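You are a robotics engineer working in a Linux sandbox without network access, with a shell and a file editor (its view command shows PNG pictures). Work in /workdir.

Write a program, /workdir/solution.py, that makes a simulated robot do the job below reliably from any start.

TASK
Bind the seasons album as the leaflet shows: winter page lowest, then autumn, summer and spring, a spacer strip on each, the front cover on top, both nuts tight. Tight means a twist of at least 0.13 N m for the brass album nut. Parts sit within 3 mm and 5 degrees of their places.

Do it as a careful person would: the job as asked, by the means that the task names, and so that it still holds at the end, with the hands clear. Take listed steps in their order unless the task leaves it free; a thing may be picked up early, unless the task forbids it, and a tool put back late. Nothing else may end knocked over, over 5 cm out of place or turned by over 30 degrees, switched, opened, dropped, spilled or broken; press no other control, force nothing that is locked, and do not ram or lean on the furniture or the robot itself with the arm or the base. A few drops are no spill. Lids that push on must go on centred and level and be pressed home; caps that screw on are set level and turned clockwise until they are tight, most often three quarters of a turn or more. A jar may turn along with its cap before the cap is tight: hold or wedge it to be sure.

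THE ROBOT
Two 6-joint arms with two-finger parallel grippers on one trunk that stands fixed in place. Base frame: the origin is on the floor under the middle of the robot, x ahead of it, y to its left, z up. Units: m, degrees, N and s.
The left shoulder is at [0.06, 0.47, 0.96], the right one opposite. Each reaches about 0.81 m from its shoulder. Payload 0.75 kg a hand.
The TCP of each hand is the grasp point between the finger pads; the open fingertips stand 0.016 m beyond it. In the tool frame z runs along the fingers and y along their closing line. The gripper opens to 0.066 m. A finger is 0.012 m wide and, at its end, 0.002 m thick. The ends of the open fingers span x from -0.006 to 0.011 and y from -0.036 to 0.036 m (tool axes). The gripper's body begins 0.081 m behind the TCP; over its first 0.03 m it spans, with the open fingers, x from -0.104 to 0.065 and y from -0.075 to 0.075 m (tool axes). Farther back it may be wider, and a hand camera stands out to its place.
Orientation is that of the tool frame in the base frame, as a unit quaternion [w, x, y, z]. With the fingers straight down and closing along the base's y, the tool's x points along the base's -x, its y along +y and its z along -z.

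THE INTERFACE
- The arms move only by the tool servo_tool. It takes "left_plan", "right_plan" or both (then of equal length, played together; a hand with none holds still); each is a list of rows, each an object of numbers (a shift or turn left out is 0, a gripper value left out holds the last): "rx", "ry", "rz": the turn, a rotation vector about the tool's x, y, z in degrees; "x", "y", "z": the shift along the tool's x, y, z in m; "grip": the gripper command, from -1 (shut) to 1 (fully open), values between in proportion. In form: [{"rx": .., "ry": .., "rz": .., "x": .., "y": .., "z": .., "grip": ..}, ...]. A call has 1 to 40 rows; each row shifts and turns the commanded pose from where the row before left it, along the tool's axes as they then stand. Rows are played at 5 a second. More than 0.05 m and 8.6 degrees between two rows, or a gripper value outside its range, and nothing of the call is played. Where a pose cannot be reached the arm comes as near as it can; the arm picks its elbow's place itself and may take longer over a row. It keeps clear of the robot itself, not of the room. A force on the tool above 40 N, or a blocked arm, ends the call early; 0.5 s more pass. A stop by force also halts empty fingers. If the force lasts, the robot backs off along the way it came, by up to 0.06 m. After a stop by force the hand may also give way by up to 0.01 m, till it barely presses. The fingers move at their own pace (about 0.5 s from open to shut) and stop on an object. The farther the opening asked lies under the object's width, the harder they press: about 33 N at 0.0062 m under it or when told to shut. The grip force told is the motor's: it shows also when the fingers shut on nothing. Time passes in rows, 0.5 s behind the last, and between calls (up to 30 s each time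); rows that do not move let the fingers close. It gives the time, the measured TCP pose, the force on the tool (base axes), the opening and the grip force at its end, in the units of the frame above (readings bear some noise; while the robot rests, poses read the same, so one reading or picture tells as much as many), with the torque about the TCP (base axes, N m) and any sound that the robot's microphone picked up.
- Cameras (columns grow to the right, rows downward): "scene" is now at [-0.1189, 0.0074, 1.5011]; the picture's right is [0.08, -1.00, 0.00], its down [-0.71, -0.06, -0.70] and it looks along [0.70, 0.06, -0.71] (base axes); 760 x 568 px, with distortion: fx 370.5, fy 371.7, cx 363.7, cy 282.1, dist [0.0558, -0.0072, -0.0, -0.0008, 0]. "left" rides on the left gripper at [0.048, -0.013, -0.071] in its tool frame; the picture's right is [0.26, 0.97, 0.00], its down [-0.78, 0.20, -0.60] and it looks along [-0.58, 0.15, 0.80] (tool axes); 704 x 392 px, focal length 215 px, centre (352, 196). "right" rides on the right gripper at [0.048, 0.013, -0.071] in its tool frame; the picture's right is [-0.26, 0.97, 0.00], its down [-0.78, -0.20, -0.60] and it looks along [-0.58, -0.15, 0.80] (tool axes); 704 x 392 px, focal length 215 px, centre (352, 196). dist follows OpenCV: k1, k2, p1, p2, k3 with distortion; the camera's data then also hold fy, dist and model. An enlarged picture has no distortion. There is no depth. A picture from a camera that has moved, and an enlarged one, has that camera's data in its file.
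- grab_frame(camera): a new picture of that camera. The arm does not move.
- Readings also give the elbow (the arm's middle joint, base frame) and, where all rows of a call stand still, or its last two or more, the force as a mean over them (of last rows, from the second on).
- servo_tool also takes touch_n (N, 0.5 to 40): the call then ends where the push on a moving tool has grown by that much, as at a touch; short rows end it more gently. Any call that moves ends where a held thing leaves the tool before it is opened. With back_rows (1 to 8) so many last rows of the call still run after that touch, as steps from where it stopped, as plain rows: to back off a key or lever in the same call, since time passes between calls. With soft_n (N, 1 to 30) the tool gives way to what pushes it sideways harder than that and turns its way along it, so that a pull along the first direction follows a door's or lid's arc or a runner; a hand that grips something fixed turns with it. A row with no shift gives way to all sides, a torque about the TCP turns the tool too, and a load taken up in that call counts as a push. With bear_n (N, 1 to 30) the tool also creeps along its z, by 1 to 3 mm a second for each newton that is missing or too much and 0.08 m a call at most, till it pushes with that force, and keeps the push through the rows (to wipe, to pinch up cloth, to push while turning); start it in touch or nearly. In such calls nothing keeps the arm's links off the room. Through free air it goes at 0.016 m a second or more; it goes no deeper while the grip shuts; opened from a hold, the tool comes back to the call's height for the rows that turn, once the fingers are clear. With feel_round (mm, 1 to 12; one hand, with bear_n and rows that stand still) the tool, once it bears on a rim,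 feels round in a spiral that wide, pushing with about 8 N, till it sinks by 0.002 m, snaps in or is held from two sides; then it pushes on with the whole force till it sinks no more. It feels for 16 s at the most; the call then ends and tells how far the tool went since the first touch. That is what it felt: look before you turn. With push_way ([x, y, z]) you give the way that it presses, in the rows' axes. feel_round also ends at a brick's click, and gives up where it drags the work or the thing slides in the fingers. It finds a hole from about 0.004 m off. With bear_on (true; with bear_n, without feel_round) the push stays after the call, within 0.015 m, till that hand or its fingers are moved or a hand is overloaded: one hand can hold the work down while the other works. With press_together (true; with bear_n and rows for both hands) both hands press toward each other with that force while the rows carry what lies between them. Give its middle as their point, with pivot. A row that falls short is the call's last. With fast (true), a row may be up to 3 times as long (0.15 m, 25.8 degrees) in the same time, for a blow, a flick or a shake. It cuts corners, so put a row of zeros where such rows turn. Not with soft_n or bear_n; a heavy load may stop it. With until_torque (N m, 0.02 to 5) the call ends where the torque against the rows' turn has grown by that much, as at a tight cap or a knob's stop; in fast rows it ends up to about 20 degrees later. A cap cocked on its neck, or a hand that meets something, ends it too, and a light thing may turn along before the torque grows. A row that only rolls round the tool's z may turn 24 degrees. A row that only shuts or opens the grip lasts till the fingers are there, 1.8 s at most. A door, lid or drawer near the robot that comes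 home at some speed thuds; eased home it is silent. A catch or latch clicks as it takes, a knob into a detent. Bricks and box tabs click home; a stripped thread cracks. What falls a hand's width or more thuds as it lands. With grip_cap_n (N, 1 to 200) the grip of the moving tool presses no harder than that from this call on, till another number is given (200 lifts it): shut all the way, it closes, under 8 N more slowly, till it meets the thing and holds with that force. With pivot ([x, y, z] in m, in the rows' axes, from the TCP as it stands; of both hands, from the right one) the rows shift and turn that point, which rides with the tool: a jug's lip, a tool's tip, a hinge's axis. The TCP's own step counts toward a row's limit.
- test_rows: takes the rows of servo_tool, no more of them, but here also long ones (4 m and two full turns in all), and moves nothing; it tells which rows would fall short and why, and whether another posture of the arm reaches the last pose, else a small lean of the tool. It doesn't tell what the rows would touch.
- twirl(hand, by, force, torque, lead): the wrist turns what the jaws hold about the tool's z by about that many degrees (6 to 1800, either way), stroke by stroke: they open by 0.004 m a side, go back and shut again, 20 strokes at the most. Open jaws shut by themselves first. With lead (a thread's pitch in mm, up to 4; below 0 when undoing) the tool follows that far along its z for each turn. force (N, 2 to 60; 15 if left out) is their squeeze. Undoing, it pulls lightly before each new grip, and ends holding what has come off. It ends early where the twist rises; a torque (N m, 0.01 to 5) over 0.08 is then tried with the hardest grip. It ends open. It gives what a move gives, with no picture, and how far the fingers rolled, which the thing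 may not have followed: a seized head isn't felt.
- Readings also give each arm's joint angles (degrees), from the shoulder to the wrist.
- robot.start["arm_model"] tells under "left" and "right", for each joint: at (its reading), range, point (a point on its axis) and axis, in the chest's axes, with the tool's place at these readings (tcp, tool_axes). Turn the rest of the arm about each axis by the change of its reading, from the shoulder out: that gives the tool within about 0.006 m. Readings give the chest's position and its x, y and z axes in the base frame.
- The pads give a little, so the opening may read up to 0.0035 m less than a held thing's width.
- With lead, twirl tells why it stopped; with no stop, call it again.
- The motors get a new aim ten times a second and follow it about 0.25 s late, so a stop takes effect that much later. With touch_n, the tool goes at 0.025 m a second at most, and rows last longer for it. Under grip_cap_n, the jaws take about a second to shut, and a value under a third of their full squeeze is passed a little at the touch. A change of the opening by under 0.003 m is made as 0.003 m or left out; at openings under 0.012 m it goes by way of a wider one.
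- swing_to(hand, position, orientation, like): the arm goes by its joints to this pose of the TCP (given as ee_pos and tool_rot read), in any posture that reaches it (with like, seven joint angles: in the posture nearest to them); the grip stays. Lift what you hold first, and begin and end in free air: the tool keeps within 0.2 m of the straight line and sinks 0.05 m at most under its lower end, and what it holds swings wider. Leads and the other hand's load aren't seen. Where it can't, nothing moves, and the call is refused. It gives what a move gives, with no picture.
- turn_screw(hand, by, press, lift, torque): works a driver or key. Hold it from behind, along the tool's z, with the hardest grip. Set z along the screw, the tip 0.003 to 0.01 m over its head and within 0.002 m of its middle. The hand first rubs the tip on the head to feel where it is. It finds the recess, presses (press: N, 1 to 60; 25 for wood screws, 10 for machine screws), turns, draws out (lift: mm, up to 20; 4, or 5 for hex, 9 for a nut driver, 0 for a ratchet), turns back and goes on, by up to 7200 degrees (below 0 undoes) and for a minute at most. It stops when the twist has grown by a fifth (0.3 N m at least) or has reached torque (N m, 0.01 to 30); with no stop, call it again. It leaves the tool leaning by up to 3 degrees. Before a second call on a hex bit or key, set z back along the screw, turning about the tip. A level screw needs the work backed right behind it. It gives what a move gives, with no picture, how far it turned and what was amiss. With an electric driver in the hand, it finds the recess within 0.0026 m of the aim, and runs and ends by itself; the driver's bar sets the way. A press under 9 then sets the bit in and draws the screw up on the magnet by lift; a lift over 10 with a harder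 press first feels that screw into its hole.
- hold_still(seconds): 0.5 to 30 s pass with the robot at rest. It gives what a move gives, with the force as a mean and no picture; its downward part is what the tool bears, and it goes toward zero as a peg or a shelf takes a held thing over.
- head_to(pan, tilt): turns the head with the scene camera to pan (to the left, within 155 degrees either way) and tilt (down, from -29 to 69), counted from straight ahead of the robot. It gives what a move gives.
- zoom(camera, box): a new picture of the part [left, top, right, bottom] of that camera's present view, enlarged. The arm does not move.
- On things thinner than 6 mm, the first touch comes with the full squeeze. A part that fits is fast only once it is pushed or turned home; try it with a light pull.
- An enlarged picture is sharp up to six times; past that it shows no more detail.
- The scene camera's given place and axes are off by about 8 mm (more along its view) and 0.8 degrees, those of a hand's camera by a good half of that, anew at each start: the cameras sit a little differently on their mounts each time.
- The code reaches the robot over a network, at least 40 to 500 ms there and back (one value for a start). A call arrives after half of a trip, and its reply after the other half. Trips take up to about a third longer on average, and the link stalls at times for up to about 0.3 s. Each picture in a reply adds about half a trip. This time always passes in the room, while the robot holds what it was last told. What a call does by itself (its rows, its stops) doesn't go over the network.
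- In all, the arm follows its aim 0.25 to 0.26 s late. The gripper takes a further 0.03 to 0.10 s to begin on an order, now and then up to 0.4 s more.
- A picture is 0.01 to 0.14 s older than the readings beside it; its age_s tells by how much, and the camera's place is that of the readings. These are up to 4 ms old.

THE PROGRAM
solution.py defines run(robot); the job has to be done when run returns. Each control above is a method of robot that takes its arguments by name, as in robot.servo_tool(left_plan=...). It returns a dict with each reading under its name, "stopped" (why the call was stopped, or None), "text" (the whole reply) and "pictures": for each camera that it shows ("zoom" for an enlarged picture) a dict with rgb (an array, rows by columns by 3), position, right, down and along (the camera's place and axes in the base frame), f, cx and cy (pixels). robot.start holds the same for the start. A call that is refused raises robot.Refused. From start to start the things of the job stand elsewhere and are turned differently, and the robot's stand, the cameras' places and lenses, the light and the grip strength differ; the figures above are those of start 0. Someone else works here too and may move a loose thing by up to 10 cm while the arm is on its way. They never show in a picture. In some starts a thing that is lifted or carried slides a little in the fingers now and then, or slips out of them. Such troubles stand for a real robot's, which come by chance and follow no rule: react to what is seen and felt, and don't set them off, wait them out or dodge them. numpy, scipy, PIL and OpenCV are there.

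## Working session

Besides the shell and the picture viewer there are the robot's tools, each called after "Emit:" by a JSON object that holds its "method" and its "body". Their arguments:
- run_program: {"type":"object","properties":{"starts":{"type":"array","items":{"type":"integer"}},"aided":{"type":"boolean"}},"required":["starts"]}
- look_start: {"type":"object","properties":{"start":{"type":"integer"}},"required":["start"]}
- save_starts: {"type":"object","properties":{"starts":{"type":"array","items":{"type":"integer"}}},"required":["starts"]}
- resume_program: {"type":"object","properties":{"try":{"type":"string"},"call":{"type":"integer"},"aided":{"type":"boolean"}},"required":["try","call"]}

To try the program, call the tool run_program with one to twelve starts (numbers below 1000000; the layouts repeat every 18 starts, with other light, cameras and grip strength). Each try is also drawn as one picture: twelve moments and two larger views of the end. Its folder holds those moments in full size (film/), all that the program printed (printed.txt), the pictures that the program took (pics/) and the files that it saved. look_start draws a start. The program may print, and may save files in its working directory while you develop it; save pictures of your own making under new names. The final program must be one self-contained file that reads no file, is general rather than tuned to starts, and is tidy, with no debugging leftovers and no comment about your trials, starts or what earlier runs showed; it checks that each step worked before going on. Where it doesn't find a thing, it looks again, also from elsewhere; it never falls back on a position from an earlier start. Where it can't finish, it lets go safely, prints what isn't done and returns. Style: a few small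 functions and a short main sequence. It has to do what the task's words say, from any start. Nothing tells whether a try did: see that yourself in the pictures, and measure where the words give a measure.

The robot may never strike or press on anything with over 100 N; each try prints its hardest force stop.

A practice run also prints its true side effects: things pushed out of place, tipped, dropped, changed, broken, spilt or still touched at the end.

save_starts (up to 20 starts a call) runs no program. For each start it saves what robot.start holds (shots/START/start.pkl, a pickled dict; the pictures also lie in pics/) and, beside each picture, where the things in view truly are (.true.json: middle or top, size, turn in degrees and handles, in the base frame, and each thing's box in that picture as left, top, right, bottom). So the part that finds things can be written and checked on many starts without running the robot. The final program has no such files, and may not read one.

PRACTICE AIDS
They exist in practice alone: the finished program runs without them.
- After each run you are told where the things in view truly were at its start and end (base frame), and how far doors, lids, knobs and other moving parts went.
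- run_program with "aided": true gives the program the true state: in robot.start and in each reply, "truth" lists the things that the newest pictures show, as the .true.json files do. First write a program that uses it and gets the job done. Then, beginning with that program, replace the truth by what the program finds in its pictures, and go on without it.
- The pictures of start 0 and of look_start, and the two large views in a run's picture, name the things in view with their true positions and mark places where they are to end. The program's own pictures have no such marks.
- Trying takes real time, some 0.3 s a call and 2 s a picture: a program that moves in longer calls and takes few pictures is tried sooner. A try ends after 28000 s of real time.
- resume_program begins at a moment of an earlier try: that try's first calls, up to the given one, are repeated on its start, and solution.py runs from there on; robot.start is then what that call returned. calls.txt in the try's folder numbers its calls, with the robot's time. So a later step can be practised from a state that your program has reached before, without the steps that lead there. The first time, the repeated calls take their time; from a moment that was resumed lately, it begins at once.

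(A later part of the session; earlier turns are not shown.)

```bash
cd /workdir && ls && cat kin.py && cat arm.py
```

```text
__pycache__
a1.py
a2.py
a3.py
a4.py
an1.py
an2.py
an3.py
an4.py
arm.py
body.py
cal.py
cal1.pkl
cal3.pkl
cal8.pkl
dbg.py
dev.py
e2.py
exp.py
job.py
kin.py
lg.py
mk.sh
mont.py
n1.py
n2.py
o0.txt
o1.txt
old
p1.py
p2.py
p3.py
pics
plan.py
pr.sh
q1.py
q2.py
q3.py
q4.py
rect.py
runs
say.txt
see.py
shots
solution.py
start0
t1.py
t2.py
t3.py
t4.py
t5.py
t6.py
t7.py
t8.py
t9.py
v
vis.py
"""Binds the seasons album with two soft, loosely calibrated arms.

The scene camera maps the parts, and each arm is calibrated against that map through its own camera.
Every part is then picked, measured in the fingers, lined up over the posts and lowered.
Lengths are in metres and angles in radians, unless a name or comment says otherwise.
"""
from contextlib import suppress

import cv2
import numpy as np
from numpy.linalg import inv, norm
from scipy.optimize import least_squares
from scipy.spatial.transform import Rotation


class Trouble(Exception):
    """A step that didn't work."""


# ---------------------------------------------------------------- poses

def rot_z(a):
    return np.array([[np.cos(a), -np.sin(a), 0], [np.sin(a), np.cos(a), 0], [0, 0, 1]])


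def rot_y(a):
    return np.array([[np.cos(a), 0, np.sin(a)], [0, 1, 0], [-np.sin(a), 0, np.cos(a)]])


def pose(R=np.eye(3), p=0):
    T = np.eye(4)
    T[:3, :3], T[:3, 3] = R, p
    return T


def shift(x=0, y=0, z=0):
    return pose(p=[x, y, z])


def twist(d):
    return pose(cv2.Rodrigues(np.array(d[3:], float))[0], d[:3])


def untwist(T):
    return np.r_[T[:3, 3], Rotation.from_matrix(T[:3, :3]).as_rotvec()]


def apply(T, points):
    return points @ T[:3, :3].T + T[:3, 3]


def unit(v):
    return v / (norm(v, axis=-1, keepdims=True) + 1e-12)


def block(x, y, z, step=.01):
    """Points that fill a box."""
    axes = [np.linspace(a, b, int(np.ceil((b - a) / step)) + 1) for a, b in (x, y, z)]
    return np.stack(np.meshgrid(*axes), -1).reshape(-1, 3)


def heading(T):
    return np.arctan2(T[1, 0], T[0, 0])


def levelled(T):
    return pose(rot_z(heading(T)), T[:3, 3])


def pointing(azimuth, lean):
    """A hand whose fingers point down, leaning out toward an azimuth with its camera behind."""
    return rot_z(azimuth) @ rot_y(np.pi - lean)


# ---------------------------------------------------------------- the arms' geometry

SIDE = {'left': 1, 'right': -1}
LINKS = np.array([[0, 0, 0], [.05955, 0, .3], [0, 0, 0], [0, 0, .3], [0, 0, 0], [0, 0, .2]])
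TIP = shift(.0025, 0, .016)     # the point between the fingers' ends, from the TCP
OPEN = .066


def shoulder(hand):
    return np.array([.06, .47 * SIDE[hand], .96])


def chain(hand, q):
    """The TCP's pose, and each joint's place and axis."""
    R, p, places, axes = np.eye(3), shoulder(hand), [], []
    for k, (angle, link) in enumerate(zip(q, LINKS)):
        bends = k in (1, 2, 4)
        places.append(p)
        axes.append(R[:, 1 if bends else 2])
        R = R @ (rot_y(angle) if bends else rot_z(angle))
        p = p + R @ link
    return pose(R, p), np.array(places), np.array(axes)


def forward(hand, q):
    return chain(hand, q)[0]


def inverse(hand, T):
    """Joint angles for a TCP pose; beyond its reach the arm is stretched out."""
    wrist = T[:3, 3] - LINKS[5, 2] * T[:3, 2] - shoulder(hand)
    upper, fore, crank = norm(LINKS[1]), LINKS[3, 2], np.arctan2(LINKS[1, 0], LINKS[1, 2])
    yaw = np.arctan2(wrist[1], wrist[0])
    bend = np.arccos(np.clip((wrist @ wrist - upper ** 2 - fore ** 2) / (2 * upper * fore), -1, 1))
    lift = np.arctan2(norm(wrist[:2]), wrist[2]) - np.arctan2(fore * np.sin(bend), upper + fore * np.cos(bend))
    M = (rot_z(yaw) @ rot_y(lift + bend)).T @ T[:3, :3]
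    return np.array([yaw, lift - crank, bend + crank, np.arctan2(M[1, 2], M[0, 2]),
                     np.arccos(np.clip(M[2, 2], -1, 1)), np.arctan2(M[2, 1], -M[2, 0])])


def weight_torque(hand, q):
    """What the arm's own weight asks of each joint, roughly (N m)."""
    T, places, axes = chain(hand, q)
    masses = np.array([.8, .7, .7]) * (np.array([1, 2, 5]) >= np.arange(6)[:, None])
    centres = np.array([places[1:3].mean(0), places[3:5].mean(0), apply(T, np.array([-.01, 0, -.12]))])
    moment = masses @ centres - masses.sum(1)[:, None] * places
    return 9.8 * (moment[:, 0] * axes[:, 1] - moment[:, 1] * axes[:, 0])


def true_tip(hand, q, errors):
    """Where the fingertips truly are, given the joints' offsets and sag and the shoulder's shift."""
    q = q + errors[:6] + errors[6:12] * weight_torque(hand, q)
    return shift(*errors[12:15]) @ forward(hand, q) @ TIP


def read_pose(reply, hand):
    return pose(Rotation.from_quat(np.roll(reply[hand + '_tool_rot'], -1)).as_matrix(), reply[hand + '_ee_pos'])


from vis import *
# ---------------------------------------------------------------- the robot

BODY = apply(inv(TIP), np.vstack([block((-.025, .025), (-.075, .075), (-.108, -.081)),
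                                  block((.04, .068), (-.027, .027), (-.095, -.068)),
                                  block((-.104, -.025), (-.03, .03), (-.135, -.08), .014),
                                  block((-.045, .045), (-.045, .045), (-.24, -.11), .03)]))
SHAKEN = [0, 2, 3, 4, 5]    # the shoulder's friction is too great to be shaken free


def finger_points(gap):
    return np.array([[x * (.0053 + .27 * t), s * (gap / 2 + .41 * t), -t]
                     for t in np.linspace(0, .08, 11) for x in (-1, -.5, 0, .5, 1) for s in (1, -1)])


def lag(hand, q, way):
    """How far each joint's command has to lie beyond its goal, for weight and for friction the way it goes."""
    load = weight_torque(hand, q)
    sag = np.array([0, -.07, -.55, 0, .07, 0]) - np.array([0, .171, 0, .6, 1.05, 0]) * load
    return np.radians(sag + way * np.array([.22, .28 + .064 * load[1], .28, .12, .17, .17]))


def tremor(q, row, size):
    """Quick swings that free the SHAKEN joints; those of the base and the elbow go with `size`."""
    c, s = np.cos(1.3 * row), np.sin(1.3 * row)
    return np.array([.009 * size * np.sin(1.7 * row), 0, -.008 * size * s,
                     .01 * c / np.sin(q[4]), .01 * s, -.01 * c / np.tan(q[4])])


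class Head:
    """The scene camera."""
    SPREAD = np.array([.008, .008, .012, .012, .012, .012])

    def __init__(self, robot):
        self.robot, self.errors, self.whole = robot, np.zeros(6), robot.start['pictures']['scene']

    def camera(self, reading, errors):
        return reading @ twist(errors)

    def turn(self, pan, tilt):
        self.robot.head_to(pan=pan, tilt=tilt)
        self.whole = self.robot.grab_frame(camera='scene')['pictures']['scene']

    def look(self, point, radius):
        """An enlarged view of the table round a point."""
        size = np.array(self.whole['rgb'].shape[1::-1])
        corners = View(self.whole, camera_pose(self.whole)).project(point + block((-.6, .6), (-1, 1), (0, 0), 2) * radius)
        half = size * np.clip((np.ptp(corners, axis=0) / size).max(), 1 / 7, 1) / 2
        middle = np.clip((corners.min(0) + corners.max(0)) / 2, half, size - half)
        picture = self.robot.zoom(camera='scene', box=[*map(float, np.r_[middle - half, middle + half])])['pictures']['zoom']
        return View(picture, self.camera(camera_pose(picture), self.errors), camera_pose(picture))


class Arm:
    """An arm with its hand and camera. Poses given to it and told by it are true poses of the fingertips."""
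    SPREAD = np.repeat([.03, .06, .003, .02, .002, .0005, .008], 3)

    def __init__(self, robot, hand):
        self.robot, self.hand, self.errors = robot, hand, np.zeros(21)
        self.mount = inv(read_pose(robot.start, hand) @ TIP) @ camera_pose(robot.start['pictures'][hand])
        self.way, self.extra = np.zeros(6), np.zeros(6)
        self.read(robot.start)
        self.aim = self.q

    def read(self, reply):
        self.q, self.gap = inverse(self.hand, read_pose(reply, self.hand)), reply[self.hand + '_gripper_width']
        self.reply = reply

    @property
    def tip(self):
        return true_tip(self.hand, self.q, self.errors)

    def solve(self, T):
        """The joint readings at which the fingertips have this pose."""
        true = inverse(self.hand, shift(*-self.errors[12:15]) @ T @ inv(TIP))
        q = true - self.errors[:6]
        for _ in range(2):
            q = true - self.errors[:6] - self.errors[6:12] * weight_torque(self.hand, q)
        return q

    def camera(self, reading, errors):
        return true_tip(self.hand, reading, errors) @ twist(errors[15:]) @ self.mount

    def look(self):
        picture = self.robot.grab_frame(camera=self.hand)['pictures'][self.hand]
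        view = View(picture, self.camera(self.q, self.errors), self.q)
        view.hide_fingers(self.tip, self.gap)
        return view

    def call(self, control, **arguments):
        """Uses one of the robot's controls, and keeps track of the arm."""
        try:
            self.read(control(**arguments))
            fault = self.reply['stopped']
        except self.robot.Refused as refusal:
            fault = refusal
        if fault:
            self.aim, self.way = self.q, np.zeros(6)
            raise Trouble(f'the {self.hand} arm was stopped ({fault})')

    def open(self, gap, **options):
        self.call(self.robot.servo_tool, **{self.hand + '_plan': [{'grip': 2 * gap / OPEN - 1}]}, **options)

    def rows_to(self, aim):
        """The rows that take the command to these joint angles."""
        def step(a, b):
            d = untwist(inv(forward(self.hand, a)) @ forward(self.hand, b))
            return np.r_[d[:3], np.degrees(d[3:])]
        whole = step(self.aim, aim)
        aims = np.linspace(self.aim, aim, 2 + int(max(norm(whole[:3]) / .045, norm(whole[3:]) / 8.3)))
        self.aim = aim
        return [dict(zip(('x', 'y', 'z', 'rx', 'ry', 'rz'), step(a, b).tolist())) for a, b in zip(aims, aims[1:])]

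    def play(self, path, shake=0, learn=.3):
        """Runs through joint angles, a row each, making up for sag and friction, and learns from what it misses by."""
        rows, peak = [], self.q
        for k, q in enumerate(path):
            gone = q - peak
            moves = (gone * self.way > 0) | (abs(gone) > np.radians(.12))
            self.way, peak = np.where(moves, np.sign(gone), self.way), np.where(moves, q, peak)
            if shake:
                self.way[SHAKEN], peak[SHAKEN] = 0, q[SHAKEN]
            fade = min(1, (len(path) - 1 - k) / 4) * (shake > 0)
            rows += self.rows_to(peak + lag(self.hand, q, self.way) + self.extra + fade * tremor(q, k, shake))
        for k in range(0, len(rows), 40):
            self.call(self.robot.servo_tool, **{self.hand + '_plan': rows[k:k + 40]})
        log('play', self.hand, np.array(path), self.aim, self.q, self.way, shake, self.extra)
        self.extra = np.clip(self.extra + learn * (peak - self.q), -.01, .01)

    def leg(self, poses, speed=.15):
        """Joint angles for each row of a move through these poses that starts and ends gently."""
        steps = np.array([untwist(inv(a) @ b) for a, b in zip(poses, poses[1:])])
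        time = np.r_[0, np.cumsum(np.maximum(norm(steps[:, :3], axis=1) / speed, norm(steps[:, 3:], axis=1) / .65) + 1e-9)]
        count = int(np.ceil(5 * time[-1])) + 3
        pace = np.minimum(np.minimum(np.arange(count) + 1, (count - np.arange(count)) ** 2 / 3), 3)
        angles = np.array([self.solve(T) for T in poses])
        return list(np.array([np.interp(np.cumsum(pace) / pace.sum() * time[-1], time, a) for a in angles.T]).T)

    def line(self, start, goal, speed=.15):
        step = untwist(inv(start) @ goal)
        return self.leg([start @ twist(step * s) for s in np.linspace(0, 1, 12)], speed)

    def slide(self, goal, speed=.08):
        self.play(self.line(self.tip, goal, speed))

    def travel(self, goal, terrain, load=np.zeros((0, 3)), margin=.015):
        """Goes to a pose, lifting the hand and its load just clear of what stands on the way."""
        points = np.vstack([BODY, finger_points(self.gap), load])
        poses = [true_tip(self.hand, q, self.errors) for q in np.linspace(self.q, self.solve(goal), 60)]
        lift = np.array([max(0, margin - terrain.clearance(apply(T, points))) for T in poses])
        along = np.r_[0, np.cumsum([norm(untwist(inv(a) @ b) * [1, 1, 1, .1, .1, .1]) for a, b in zip(poses, poses[1:])])]
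        lift = (lift - np.maximum(abs(along - along[:, None]) - .025, 0)).max(1)
        poses = [shift(z=z) @ T for z, T in zip(lift, poses)]
        self.play((self.line(self.tip, poses[0]) if lift[0] > .001 else []) + self.leg(poses)
                  + (self.line(poses[-1], goal, .08) if lift[-1] > .001 else []))

    def wiggle(self, goal, shake, rows=13, learn=0):
        """Makes a short move while shaking, so that neither the joints nor a held part stick."""
        pace = np.minimum(np.arange(1, rows + 1) / max(rows - 4, 1), 1)
        self.play(self.q + np.outer(pace, self.solve(goal) - self.q), shake, learn)

    def settle(self, goal, tolerance, shake=1, tries=4):
        """Moves till the fingertips are at a pose, as well as sticking joints allow."""
        for _ in range(tries):
            self.wiggle(goal, shake, 8, .4)
            say(self, 'settle', (self.tip - goal)[:3, 3] * 1e3)
            if norm((self.tip - goal)[:3, 3] * [1, 1, .6]) < tolerance:
                return

    def swing(self, T):
        """Goes to a pose in free air by the robot's own way, which also fixes where the command stands."""
        before, self.aim = self.q, self.solve(T)
        T = forward(self.hand, self.aim)
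        self.call(self.robot.swing_to, hand=self.hand, position=T[:3, 3].tolist(),
                  orientation=np.roll(Rotation.from_matrix(T[:3, :3]).as_quat(), 1).tolist())
        self.way = np.sign(self.q - before)

    @property
    def rest(self):
        return pose(pointing(0, 0), [.3, .5 * SIDE[self.hand], 1.03])
```

```bash
cd /workdir && cat job.py && cat dev.py && cat mk.sh
```

```text
from plan import *
# ---------------------------------------------------------------- the steps

ORDER = ['winter', 'strip', 'autumn', 'strip', 'summer', 'strip', 'spring', 'strip', 'cover', 'nut', 'nut']
TOPS = np.cumsum([THICK[kind] for kind in ORDER[:-1]])
SEATS = ([shift(-.056 * (kind == 'strip'), 0, z) for kind, z in zip(ORDER[:-2], TOPS)]      # in the album's frame
         + [shift(*hole[:2], TOPS[-1]) for hole in HOLES['cover']])
THREAD, PITCH = .006, .001      # a nut slides on till it is this high over its seat, and sinks by this much a turn
TIGHT = .13                     # N m
NUT_GRIP = 26                   # N; the fingers slip round a tight nut before its thread comes to harm


def sighted(arm, kind, T):
    """The fit of a part that the hand's camera finds close to a pose."""
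    view, knob = arm.look(), shift(*KNOB[kind])

    def fit_from(nudge):
        return Fit(view, OUTLINE[kind], T @ knob @ twist(nudge) @ inv(knob), 10, (.003, .003, .002, .04, .04, .05))
    fit = fit_from(np.zeros(6))
    if fit.match < .5:
        others = [fit_from(n * nudge) for nudge in np.diag([.006] * 3 + [.12] * 3) for n in (-2, -1, 1, 2)]
        fit = max([fit] + [other for other in others if other.match > fit.match + .08], key=lambda fit: fit.match)
    log('sight', kind, view.picture, view.T, arm.tip, arm.gap, T, fit.T, fit.match)
    say(arm, 'sight', kind, f'{fit.match:.2f} {fit.seen:.2f}', untwist(inv(T) @ fit.T) * MD)
    if fit.match < .3:
        raise Trouble(f'the {kind} is not where it should be')
    return fit


def shut_on(arm, kind, **options):
    arm.open(0, **options)
    say(arm, 'gap', arm.gap, arm.reply[arm.hand + '_gripper_force'])
    if abs(arm.gap - WIDTH[kind]) > .008:
        raise Trouble(f'the fingers missed the {kind}')


def grasp(bench, arm, kind, seen, grip):
    """Looks at a part from close by and shuts the fingers on it; gives its pose."""
    arm.open(GAP[kind])
    arm.travel(shift(z=.05) @ seen.T @ grip, bench.terrain())
    fits = [seen, sighted(arm, kind, seen.T)]
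    T = fuse(fits)
    if abs(T[2, 3] - bench.height(kind, T)) < .003 and (kind == 'nut' or T[2, 2] > .9995):
        T = fuse(fits, bench.height(kind, T))
    say(arm, 'located', untwist(inv(seen.T) @ T) * MD, T[2, 3] * 1e3)
    arm.slide(shift(z=.014) @ T @ grip)
    arm.settle(shift(z=.014) @ T @ grip, .002, tries=2)
    arm.slide(T @ grip)
    arm.settle(T @ grip, .0013, .6)
    shut_on(arm, kind)
    return T


class Load:
    """A part in the fingers."""

    def __init__(self, bench, arm, kind, T, terrain):
        self.bench, self.arm, self.kind, self.terrain = bench, arm, kind, terrain
        self.held = inv(arm.tip) @ T

    @property
    def T(self):
        return self.arm.tip @ self.held

    def hand(self, place, height=0):
        """The pose of the fingertips that holds the part at a height over a place."""
        return shift(z=height) @ place @ inv(self.held)

    def strain(self, place):
        return strain(self.arm.hand, self.hand(place, .004), self.terrain, finger_points(self.arm.gap))

    def measure(self):
        """Sees how the part sits in the fingers by now."""
        fit = sighted(self.arm, self.kind, self.T)
        ray = unit((fit.T - fit.view.T)[:3, 3]) * (self.kind == 'nut')      # a nut is too small to tell its distance
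        self.held = inv(self.arm.tip) @ shift(*ray * (ray @ (self.T - fit.T)[:3, 3])) @ fit.T

    def carry(self, place, height):
        self.arm.travel(self.hand(place, height), self.terrain, apply(self.held, solid(self.kind)), .012)

    def put_down(self, place):
        self.carry(place, .014)
        with suppress(Trouble):
            self.measure()
        self.arm.slide(self.hand(place, -.0015), .04)
        say(self.arm, 'put', untwist(inv(place) @ self.T) * MD)

    def lower(self, place, height, shake):
        """Shakes the part down toward a height over its place; gives the height at which its higher hole ends."""
        self.arm.wiggle(self.hand(place, height), shake)
        self.measure()
        say(self.arm, 'stage', f'{height * 1e3:.0f}', hole_offsets(self.kind, self.T, place).ravel() * 1e3)
        return hole_offsets(self.kind, self.T, place)[:, 2].max()

    def find_posts(self, goal):
        """Tries places in a widening spiral round the goal till the posts enter the holes; gives that place."""
        top = entry(self.bench, self.kind, goal)
        self.carry(goal, top + .014)
        self.measure()
        for k in range(8):
            place = shift(*.0011 * np.sqrt(k) * rot_z(2.4 * k)[:, 0]) @ goal
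            if not np.isfinite(self.strain(shift(z=top) @ place)):
                break
            self.arm.slide(self.hand(place, top + .006))
            self.arm.settle(self.hand(place, top + .005), .001, tries=3)
            if self.lower(place, top - .005, 1) < top - .002:
                return place
        raise Trouble(f'the {self.kind} did not go over the posts')

    def thread(self, goal):
        """Lowers the part along the posts in short stages, levelling it anew after each, till it goes no farther."""
        place = goal if on_posts(self.bench, self.kind, self.T, goal) else self.find_posts(goal)
        height, stalls = hole_offsets(self.kind, self.T, place)[:, 2].max(), 0
        step, patience = (.008, 4) if self.kind in FLATS else (.013, 1)     # strips and nuts slide on by themselves
        while height > .001 and stalls < patience and self.kind != 'nut':
            before, height = height, self.lower(place, max(height - step, -.002), .55)
            stalls += (before - height < .0015) * (4 if height < .003 else 1)


def withdraw(bench, arm):
    """Lets go, and takes the hand out of the scene camera's way."""
    for _ in range(3):
        with suppress(Trouble):
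            arm.open(min(OPEN, max(arm.gap, .018) + .012))
            arm.slide(shift(z=.025) @ arm.tip)
            arm.travel(arm.rest, bench.terrain(), margin=.03)
            return arm.swing(arm.rest)


def transfer(bench, kind, goal):
    """Moves a loose part one leg toward its goal, beginning with one that has fallen on the album."""
    fits = [fit for fit in bench.all(kind) if bench.on_album(fit.T)] or bench.all(kind)
    if not fits:
        raise Trouble(f'no {kind} is to be seen')
    plans = [(plan(bench, kind, fit.T, goal, bench.terrain(fit)), fit) for fit in fits]
    (cost, arm, grip, place, last), seen = min(plans, key=lambda choice: choice[0][0])
    if not np.isfinite(cost):
        raise Trouble(f'no hand can bring the {kind} to the posts')
    say(arm, 'plan', kind, f'{cost:.1f} {seen.match:.2f}', last, seen.T[:3, 3] * 1e3, f'yaw {heading(seen.T) * 57.3:.0f} {heading(place) * 57.3:.0f} lean {np.degrees(np.arctan2(-grip[2, 0], -grip[2, 2])):.0f} az {np.degrees(np.arctan2(-grip[0, 1], grip[1, 1])):.0f}')
    load = None
    try:
        load = Load(bench, arm, kind, grasp(bench, arm, kind, seen, grip), bench.terrain(seen))
        (load.thread if last else load.put_down)(place)
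    except Trouble:
        if load and not on_posts(bench, kind, load.T, place):
            with suppress(Trouble):
                shut_on(arm, kind)
                load.put_down(min([seen.T] + spots(bench, kind, load.terrain), key=load.strain))
        raise
    finally:
        withdraw(bench, arm)


def seated(bench, kind, goal, before):
    """Whether a part has come to lie at its goal since an earlier view; if so, follows any drift of the album."""
    view = bench.look_at_album()
    fit = Fit(view, OUTLINE[kind], goal, 10, (.003, .003, .0002, .003, .003, .03))
    face = apply(goal, solid(kind) * [.7, .7, 0])[None]
    change = np.median(norm(view.at(view.project(face)) - before.at(before.project(face)), axis=2))
    off = (fit.T - goal)[:3, 3] * [1, 1, 0]
    say(bench.arms[0], 'seated', kind, f'{fit.match:.2f} {change:.0f}', untwist(inv(goal) @ fit.T) * MD)
    if fit.match < .3 or change < 6 or norm(hole_offsets(kind, fit.T, goal), axis=1).max() > .003:
        return False
    bench.album = shift(*unit(off) * max(0, norm(off) - .0012)) @ bench.album
    return True


def bind(bench, wanted, seat):
    """Brings the first of the wanted parts to its seat, trying anew as things go wrong."""
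    kind, goal, before = wanted[0], bench.album @ seat, bench.look_at_album()
    for _ in range(10):
        bench.survey(wanted)
        try:
            transfer(bench, kind, goal)
        except Trouble as trouble:
            print(f'Once more, as {trouble}.')
            say(bench.arms[0], 'TROUBLE', trouble)
        if seated(bench, kind, goal, before):
            return
    raise Trouble(f'the {kind} could not be put on')


def stroke(arm, poses):
    """Turns the nut through these poses and goes back open; gives the twist read at the end, friction included."""
    shut_on(arm, 'nut', grip_cap_n=NUT_GRIP)
    arm.play(arm.leg(poses), learn=0)
    axis = arm.tip[:3, 2]
    reading = axis @ arm.reply[arm.hand + '_ft_torque'] / axis[2]
    say(arm, 'stroke', f'{reading:.2f}', (arm.tip - poses[-1])[:3, 3] * 1e3, arm.reply[arm.hand + '_wrist_force'], truth(arm))
    arm.open(GAP['nut'] - .006)
    arm.play(arm.leg(poses[::-1]))
    say(arm, 'back', (arm.tip - poses[0])[:3, 3] * 1e3)
    return reading


def tighten(bench, seat, before):
    """Turns a nut down its thread, and on till the twist has grown enough over that of the free strokes."""
    twists, turns = [], 0
    for _ in range(3):
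        goal = bench.album @ seat
        arm, poses = plan_stroke(bench, goal, bench.terrain())
        say(arm, 'plan stroke', 5 * len(poses) - 5, f'lean {np.degrees(np.arccos(-poses[0][2, 2])):.0f}')
        poses = [shift(z=z) @ T for z, T in zip(np.linspace(.001, 0, len(poses)), poses)]
        least, gained = max(turns + 1, THREAD / PITCH + 1.25), 0
        try:
            arm.open(GAP['nut'])
            arm.travel(shift(z=.03) @ poses[0], bench.terrain())
            arm.settle(shift(z=.02) @ poses[0], .0015, tries=3)
            arm.slide(poses[0])
            while turns < least or (gained < TIGHT + .01 and turns < least + 2):
                twists.append(stroke(arm, poses))
                turns += (len(poses) - 1) / 72
                gained = np.median(twists[-3:]) - np.median(twists[:len(twists) * 2 // 3 + 1])
        except Trouble as trouble:
            print(f'Once more, as {trouble}.')
            say(bench.arms[0], 'TROUBLE', trouble)
        withdraw(bench, arm)
        say(arm, 'gained', gained, turns)
        if seated(bench, 'nut', goal, before) and gained >= TIGHT and turns >= least:
            return print(f'The nut is tight at {gained:.2f} N m.')
    raise Trouble('the nut could not be made tight')


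def run(robot):
    robot = Counted(robot)
    bench = Bench(robot)
    try:
        calibrate(bench, ORDER)
        log('state', state(bench))
        for k, (kind, seat) in enumerate(zip(ORDER, SEATS)):
            save(bench, k)
            if kind == 'nut':
                before = bench.look_at_album()
                bind(bench, ORDER[k:], shift(z=THREAD) @ seat)
                tighten(bench, seat, before)
            else:
                bind(bench, ORDER[k:], seat)
            bench.bound.append((kind, bench.album @ seat))
        save(bench, 11)
    except Trouble as trouble:
        print(f"Not finished, as {trouble}. Still to do: {', '.join(ORDER[len(bench.bound):])}.")
    finally:
        dump()
from cal import *
import pickle, time
LOG = []; OUT = open('say.txt', 'w')
np.set_printoptions(precision=2, suppress=True, linewidth=200)
MD = np.array([1e3, 1e3, 1e3, 57.3, 57.3, 57.3])
def log(*a):
    LOG.append(pickle.dumps(a))
def say(arm, *a):
    print(f'{arm.robot.t:4.0f}s #{arm.robot.n}', arm.hand[0], *a, file=OUT, flush=True)
def dump():
    pickle.dump(LOG, open('log.pkl', 'wb'))
def state(bench):
    return dict(album=bench.album, head=bench.head.errors, bound=bench.bound, arms=[(a.errors, a.mount, a.extra, a.aim, a.way) for a in bench.arms])
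class Counted:
    def __init__(self, robot): self.__dict__.update(robot=robot, n=0, t=0)
    def __getattr__(self, name):
        a = getattr(self.robot, name)
        if name in ('start', 'Refused'): return a
        def call(**kw):
            self.n += 1
            r = a(**kw); self.t = r.get('t', self.t)
            return r
        return call
def save(bench, k):
    R = bench.head.robot
    d = dict(k=k, album=bench.album, bound=bench.bound, head={a: b for a, b in vars(bench.head).items() if a != 'robot'},
             arms=[{a: b for a, b in vars(arm).items() if a != 'robot'} for arm in bench.arms])
    pickle.dump(d, open(f'state{k}_{R.n}.pkl', 'wb'))
def restore(robot, path):
    d = pickle.load(open(path, 'rb'))
    bench = Bench.__new__(Bench); bench.head = Head.__new__(Head); bench.arms = [Arm.__new__(Arm) for _ in SIDE]
    for o, v in zip([bench.head] + bench.arms, [d['head']] + d['arms']): vars(o).update(v, robot=robot)
    bench.album, bench.bound, bench.loose = d['album'], d['bound'], []
    return bench, d['k']
def truth(arm):
    if not arm.robot.start.get('truth') and not globals().get('AIDED'): return ''
    t = arm.robot.grab_frame(camera=arm.hand).get('truth')
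    t = t['things'] if isinstance(t, dict) else t
    return [(x['centre'], x.get('yaw'), x.get('tilt')) for x in (t or []) if 'nut' in x['name'] and x['centre'][2] > .79]
#!/bin/bash
cat "$@" | grep -v '^from \(kin\|vis\|see\|arm\|plan\|cal\) import' > solution.py; python3 -m py_compile solution.py && wc -l solution.py
```

```bash
cd /workdir && cat vis.py
```

```text
from kin import *
# ---------------------------------------------------------------- the parts' outlines
# An outline has a row for each bit of edge, in the part's frame (origin: the middle of its top face):
# place (0:3), tangent (3:6), the way to its paint (6:9), which paint (9), the depth of the side wall
# that shows below it (10) and, for the flanks of a round rod, the signed radius (11).

def rectangle(x, y, width, height, degrees=0):
    corners = np.array([[-1, -1], [1, -1], [1, 1], [-1, 1]]) * [width / 2, height / 2]
    return corners @ rot_z(np.radians(degrees))[:2, :2].T + [x, y]


def circle(x, y, radius, sides=14):
    a = np.arange(sides) * 2 * np.pi / sides
    return np.c_[np.cos(a), np.sin(a)] * radius / np.cos(np.pi / sides) + [x, y]


def edges(corners, z=0, paint=0, inside=1, wall=0, step=4):
    """The edge round an anticlockwise polygon, in mm."""
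    rows = []
    for a, b in zip(np.array(corners), np.roll(corners, -1, 0)):
        count, (tx, ty) = max(1, round(norm(b - a) / step)), unit(b - a)
        rows += [[*(a + (b - a) * (k + .5) / count), z, tx, ty, 0, -ty * inside, tx * inside, 0, paint, wall, 0]
                 for k in range(count)]
    return rows


def holes(x):
    return edges(circle(x, 30, 3.3), inside=-1) + edges(circle(x, -30, 3.3), inside=-1)


def posts(lowest):
    return [[-56, y, z, 0, 0, 1, 0, 0, 0, 1, 0, r] for y in (-30, 30) for z in range(lowest, 59, 2) for r in (-2.9, 2.9)]


def metres(rows):
    return np.array(rows, float) / [1000, 1000, 1000, 1, 1, 1, 1, 1, 1, 1, 1000, 1000]


def page(photo_turn):
    return metres(edges(rectangle(0, 0, 129.6, 89.8), wall=3) + holes(-56)
                  + [[-44.3, y, 0, 0, 1, 0, -1, 0, 0, 0, 0, 0] for y in range(-40, 41, 5)]
                  + edges(rectangle(35.8, -32, 47, 14.7), paint=1)
                  + edges(rectangle(-16.3, 8.35, 47.9, 56.8, photo_turn), paint=1)
                  + edges(circle(31, 2, 5, 10), z=9, paint=1))


def fingers(gap):
    """The fingers' silhouettes as the hand's camera sees them, from the point between their ends."""
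    rows = []
    for s in (1, -1):
        for x, way, inward in ((.0053, [.21, s * .41, -1], [-1, 0, 0]), (-.0053, [-.29, s * .07, -1], [0, s, 0])):
            rows += [[*(t * np.array(way) + [x, s * gap / 2, 0]), *unit(np.array(way)), *inward, s + 1, 0, 0]
                     for t in np.linspace(.002, .024, 12)]
        rows += [[x, s * gap / 2, 0, 1, 0, 0, 0, s, 0, s + 1, 0, 0] for x in np.linspace(-.004, .004, 8)]
    return np.array(rows)


HEART = [(10, -25.6), (14, -18.5), (26.5, -7.5), (29.2, -1), (26.5, 6), (19.5, 8.4), (12.5, 5.5), (10, 1),
         (7.5, 5.5), (.5, 8.4), (-6.5, 6), (-9.2, -1), (-6.5, -7.5), (6, -18.5)]
OUTLINE = dict(
    winter=page(5), autumn=page(2), summer=page(-1), spring=page(-4),
    cover=metres(edges(rectangle(0, 0, 136, 96), wall=4) + holes(-56) + edges(HEART, z=10, paint=1, wall=10)),
    strip=metres(edges(rectangle(0, 0, 17.8, 89.8), wall=9, step=3) + holes(0)),
    nut=metres(edges(circle(0, 0, 10.1, 24), z=-.5, wall=9) + edges(circle(0, 0, 3, 12), paint=1)),
    back=metres(edges(rectangle(1.8, 0, 122.1, 82.3), inside=-1) + edges(rectangle(0, -.2, 135.4, 94.8), wall=4, step=6) + posts(4)))
COLOUR = dict(winter=(52, 6, -42), autumn=(68, 16, 48), summer=(85, -11, 58), spring=(61, -35, 27),   # Lab
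              cover=(27, 30, 11), strip=(50, 9, 28), nut=(30, 9, 28), back=(27, 30, 11))
THICK = dict(winter=.003, autumn=.003, summer=.003, spring=.003, cover=.004, strip=.009, nut=.010, back=.004)
PAGES = ('winter', 'autumn', 'summer', 'spring')
FLATS = PAGES + ('cover',)
REST = .008     # the bars that pages and cover are laid out on


# ---------------------------------------------------------------- seeing

def camera_pose(picture):
    u, _, v = np.linalg.svd(np.c_[picture['right'], picture['down'], picture['along']])
    return pose(u @ v, picture['position'])


class View:
    """A picture, the pose of the camera that took it, and the reading which that pose comes from."""

    def __init__(self, picture, T, reading=None):
        self.picture, self.T, self.reading = picture, T, reading
        self.rgb = picture['rgb'].astype('f4') / 255
        self.lab = cv2.cvtColor(cv2.GaussianBlur(self.rgb, (0, 0), .8), cv2.COLOR_RGB2Lab)

    def project(self, points):
        p, local = self.picture, apply(inv(self.T), points)
        x = local[..., :2] / np.maximum(local[..., 2:], 1e-3)
        if 'dist' in p:
            k1, k2, p1, p2, k3 = p['dist']
            r = (x * x).sum(-1, keepdims=True)
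            x = x * (1 + k1 * r + k2 * r ** 2 + k3 * r ** 3) + 2 * x * (x @ [p2, p1])[..., None] + r * [p2, p1]
        return x * [p['f'], p.get('fy', p['f'])] + [p['cx'] - .5, p['cy'] - .5]

    def at(self, pixels):
        return cv2.remap(self.lab, pixels.astype('f4'), None, cv2.INTER_LINEAR, borderValue=(np.nan,) * 3)

    def hide(self, points):
        """Blanks what lies behind these points' hull."""
        hull = cv2.convexHull(np.clip(self.project(points), -9000, 9000).astype('i4'))
        self.lab[cv2.fillConvexPoly(np.zeros(self.lab.shape[:2], 'u1'), hull, 1) > 0] = np.nan

    def hide_fingers(self, tip, gap):
        for s in (1, -1):
            self.hide(apply(tip, np.array([[x * (.0065 + .3 * t), s * (gap / 2 - .001 + y * (.002 + .5 * t)), .001 - t]
                                           for t in (0, .055) for x in (-1, 1) for y in (0, 1)])))


def silhouette(view, outline, T):
    """An outline's points as seen from the camera, their pixels, and the picture's way to their paint."""
    points, tangent, inward = outline[:, :3].copy(), outline[:, 3:6], outline[:, 6:9]
    to_eye = apply(inv(T), view.T[:3, 3]) - points
    points[:, 2] -= outline[:, 10] * ((to_eye * inward).sum(1) < 0)
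    flank = np.cross(tangent, to_eye)
    flank = unit(flank) * outline[:, 11:]
    points += flank
    pixels, ahead, within = (view.project(apply(T, points + 1e-4 * d)) for d in (0, tangent, inward - unit(flank)))
    normals = unit(ahead - pixels)[:, ::-1] * [1, -1]
    return points, pixels, normals * np.sign(((within - pixels) * normals).sum(1))[:, None]


def edge_candidates(view, paints, pixels, normals, reach):
    """Offsets along each normal at which an edge lies, weighed by its strength and the paint beside it."""
    s = np.arange(-reach - 4, reach + 5)
    profile = view.at(pixels[:, None] + s[:, None] * normals[:, None]) * [.7, 1, 1]
    slope = norm(profile[:, 2:] - profile[:, :-2], axis=2)
    a, b, c = slope[:, 2:-4], slope[:, 3:-3], slope[:, 4:-2]
    offsets = s[4:-4] + .5 * (a - c) / np.minimum(a - 2 * b + c, -1e-6)
    weights = ((b > a) & (b >= c)) * b * b / (b * b + 16)
    beside = profile[:, 7:-1] * [.6, 1, 1]
    seen = np.isfinite(beside[:, reach, 0] + b[:, reach])
    for paint in np.unique(paints[seen]):
        mine = paints == paint
        weights[mine] /= 1 + ((beside[mine] - np.median(beside[mine & seen, reach], 0)) ** 2).sum(2) / 200
    return np.nan_to_num(offsets), np.nan_to_num(weights), seen


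def lenient(misses):
    """Misses in standard deviations, shrunk so that a wild one doesn't rule a fit."""
    return misses / (1 + misses @ misses / 9) ** .35


class Fit:
    """An outline matched to a picture's edges, starting from a pose that is off by about `spread`."""

    def __init__(self, view, outline, start, reach=8, spread=(.01, .01, .01, .1, .1, .1)):
        T, prior = start, np.diag(1 / np.square(spread))
        for reach in (reach, max(4, reach // 2), 3):
            points, pixels, normals = silhouette(view, outline, T)
            offsets, weights, seen = edge_candidates(view, outline[:, 9], pixels, normals, reach)
            J = np.stack([((view.project(apply(T @ twist(1e-5 * e), points)) - pixels) * normals).sum(1) / 1e-5
                          for e in np.eye(6)], 1)
            step, gone = np.zeros(6), untwist(inv(start) @ T)
            for blur in np.geomspace(reach * .6, max(.7, reach * .2), 8):
                pull = weights * np.exp(-.5 * ((offsets - (J @ step)[:, None]) / blur) ** 2)
                JW = J.T / (pull.sum(1) + .15) / max(blur, 1) ** 2
                info = JW * pull.sum(1) @ J
                step = np.linalg.solve(info + prior, JW @ (pull * offsets).sum(1) - prior @ gone)
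            T = T @ twist(step)
        self.view, self.T, self.hits, self.seen = view, T, pull.max(1), seen.mean()
        self.match = self.hits.sum() / max(seen.sum(), .25 * len(seen))
        self.camera = inv(T) @ view.T
        ray = np.r_[self.camera[:3, 3], 0, 0, 0] * .003
        floor = np.diag(np.square([.00015, .00015, .00015, .003, .003, .002])) + np.outer(ray, ray)
        self.root = np.linalg.cholesky(inv(inv(info + np.eye(6)) + floor)).T

    def miss(self, camera, T):
        """How badly these poses of the camera and the part agree with the picture."""
        D = self.camera @ inv(camera) @ T
        return lenient(self.root @ np.r_[D[:3, 3], D[2, 1], D[0, 2], D[1, 0]])


def find_fingers(view):
    """The open fingers in a hand camera's view whose pose is given from their ends."""
    outline = fingers(OPEN)
    _, pixels, normals = silhouette(view, outline, pose())
    starts = [pose(p=view.T[:3, :3] @ d * .001) for d in np.mgrid[-16:17, -16:17, -15:16:5].reshape(3, -1).T]
    pixels = np.array([view.project(apply(T, outline[:, :3])) for T in starts])
    darker = np.nan_to_num(view.at(pixels - 2 * normals) - view.at(pixels + 2 * normals))[..., 0]
    start = starts[np.clip(darker, -20, 20).sum(1).argmax()]
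    return Fit(view, outline, start, 4, (.004, .004, .004, .01, .01, .01))


def colour_guesses(view, kind, near, reach, count):
    """The likeliest flat poses of a part round a point, by its colour, with their scores."""
    cell = .002
    steps = np.arange(-reach - .08, reach + .08, cell)
    grid = np.dstack([*np.meshgrid(steps, steps, indexing='ij'), np.zeros((len(steps),) * 2)]) + near
    white = np.percentile(view.rgb.reshape(-1, 3), 95, 0).astype('f4')
    lab = cv2.cvtColor(np.clip(view.rgb / white * .86, 0, 1), cv2.COLOR_RGB2Lab)
    off = cv2.remap(lab, view.project(grid).astype('f4'), None, cv2.INTER_LINEAR) - COLOUR[kind]
    hue, chroma = unit(np.array(COLOUR[kind][1:])), norm(COLOUR[kind][1:])
    off = off @ np.array([[1 / 14, 0, 0], [0, *hue / (.3 * chroma)], [0, -hue[1] / 8, hue[0] / 8]]).T
    alike = cv2.blur(np.exp(-.5 * (off ** 2).sum(2)).astype('f4'), (2, 2))
    rim = OUTLINE[kind] if kind == 'back' else OUTLINE[kind][OUTLINE[kind][:, 10] > 0]
    rim = rim[rim[:, 9] == 0]
    turns, scores = np.radians(np.arange(0, 1 if kind == 'nut' else 180, 5)), []
    for turn in turns:
        kernel = np.zeros((101, 101), 'f4')
        for depth in (.0035, -.005):
            i = np.round((rim[:, :3] + depth * rim[:, 6:9]) @ rot_z(turn).T / cell).astype(int) + 50
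            np.add.at(kernel, (i[:, 0], i[:, 1]), np.sign(depth) / len(rim))
        scores.append(cv2.filter2D(alike, -1, kernel, borderType=cv2.BORDER_CONSTANT))
    best, turn = np.max(scores, 0) * (abs(grid - near).max(2) < reach), turns[np.argmax(scores, 0)]
    for _ in range(count):
        i = np.unravel_index(best.argmax(), best.shape)
        yield best[i], pose(rot_z(turn[i]), grid[i])
        best[norm(grid - grid[i], axis=2) < .02] = 0


def tipped(view, T, slope):
    """The pose that looks most like a level one if the part slopes."""
    normal, ray = unit(T[:3, :3] @ [*slope, 1]), (T - view.T)[:3, 3]
    x = unit(T[:3, 0] - ray * (normal @ T[:3, 0]) / (normal @ ray))
    return pose(np.c_[x, np.cross(normal, x), normal], T[:3, 3])


def detect(view, kind, near, reach, count=1, askew=False):
    """Fits of the parts of a kind that lie round a point, the best first."""
    slopes = block((-.4, .4), (-.2, .2), (0, 0), .2)[:, :2] if askew else [(0, 0)]
    spread = (.03, .03, .03, .1, .1, .1) if askew else (.01, .01, .01, .08, .08, .1)
    found = []
    for score, T in colour_guesses(view, kind, near, reach, count + 2):
        if score > .2 and all(norm((T - f.T)[:2, 3]) > .02 for _, f in found):
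            fit = max((Fit(view, OUTLINE[kind], tipped(view, T, slope) @ pose(rot_z(a)), 8, spread)
                       for slope in slopes for a in (0, np.pi)), key=lambda f: f.match)
            if score * fit.match > (.12 if kind == 'back' else .21):
                found.append((score * fit.match, fit))
    return [fit for _, fit in sorted(found, key=lambda f: -f[0])[:count]]
```

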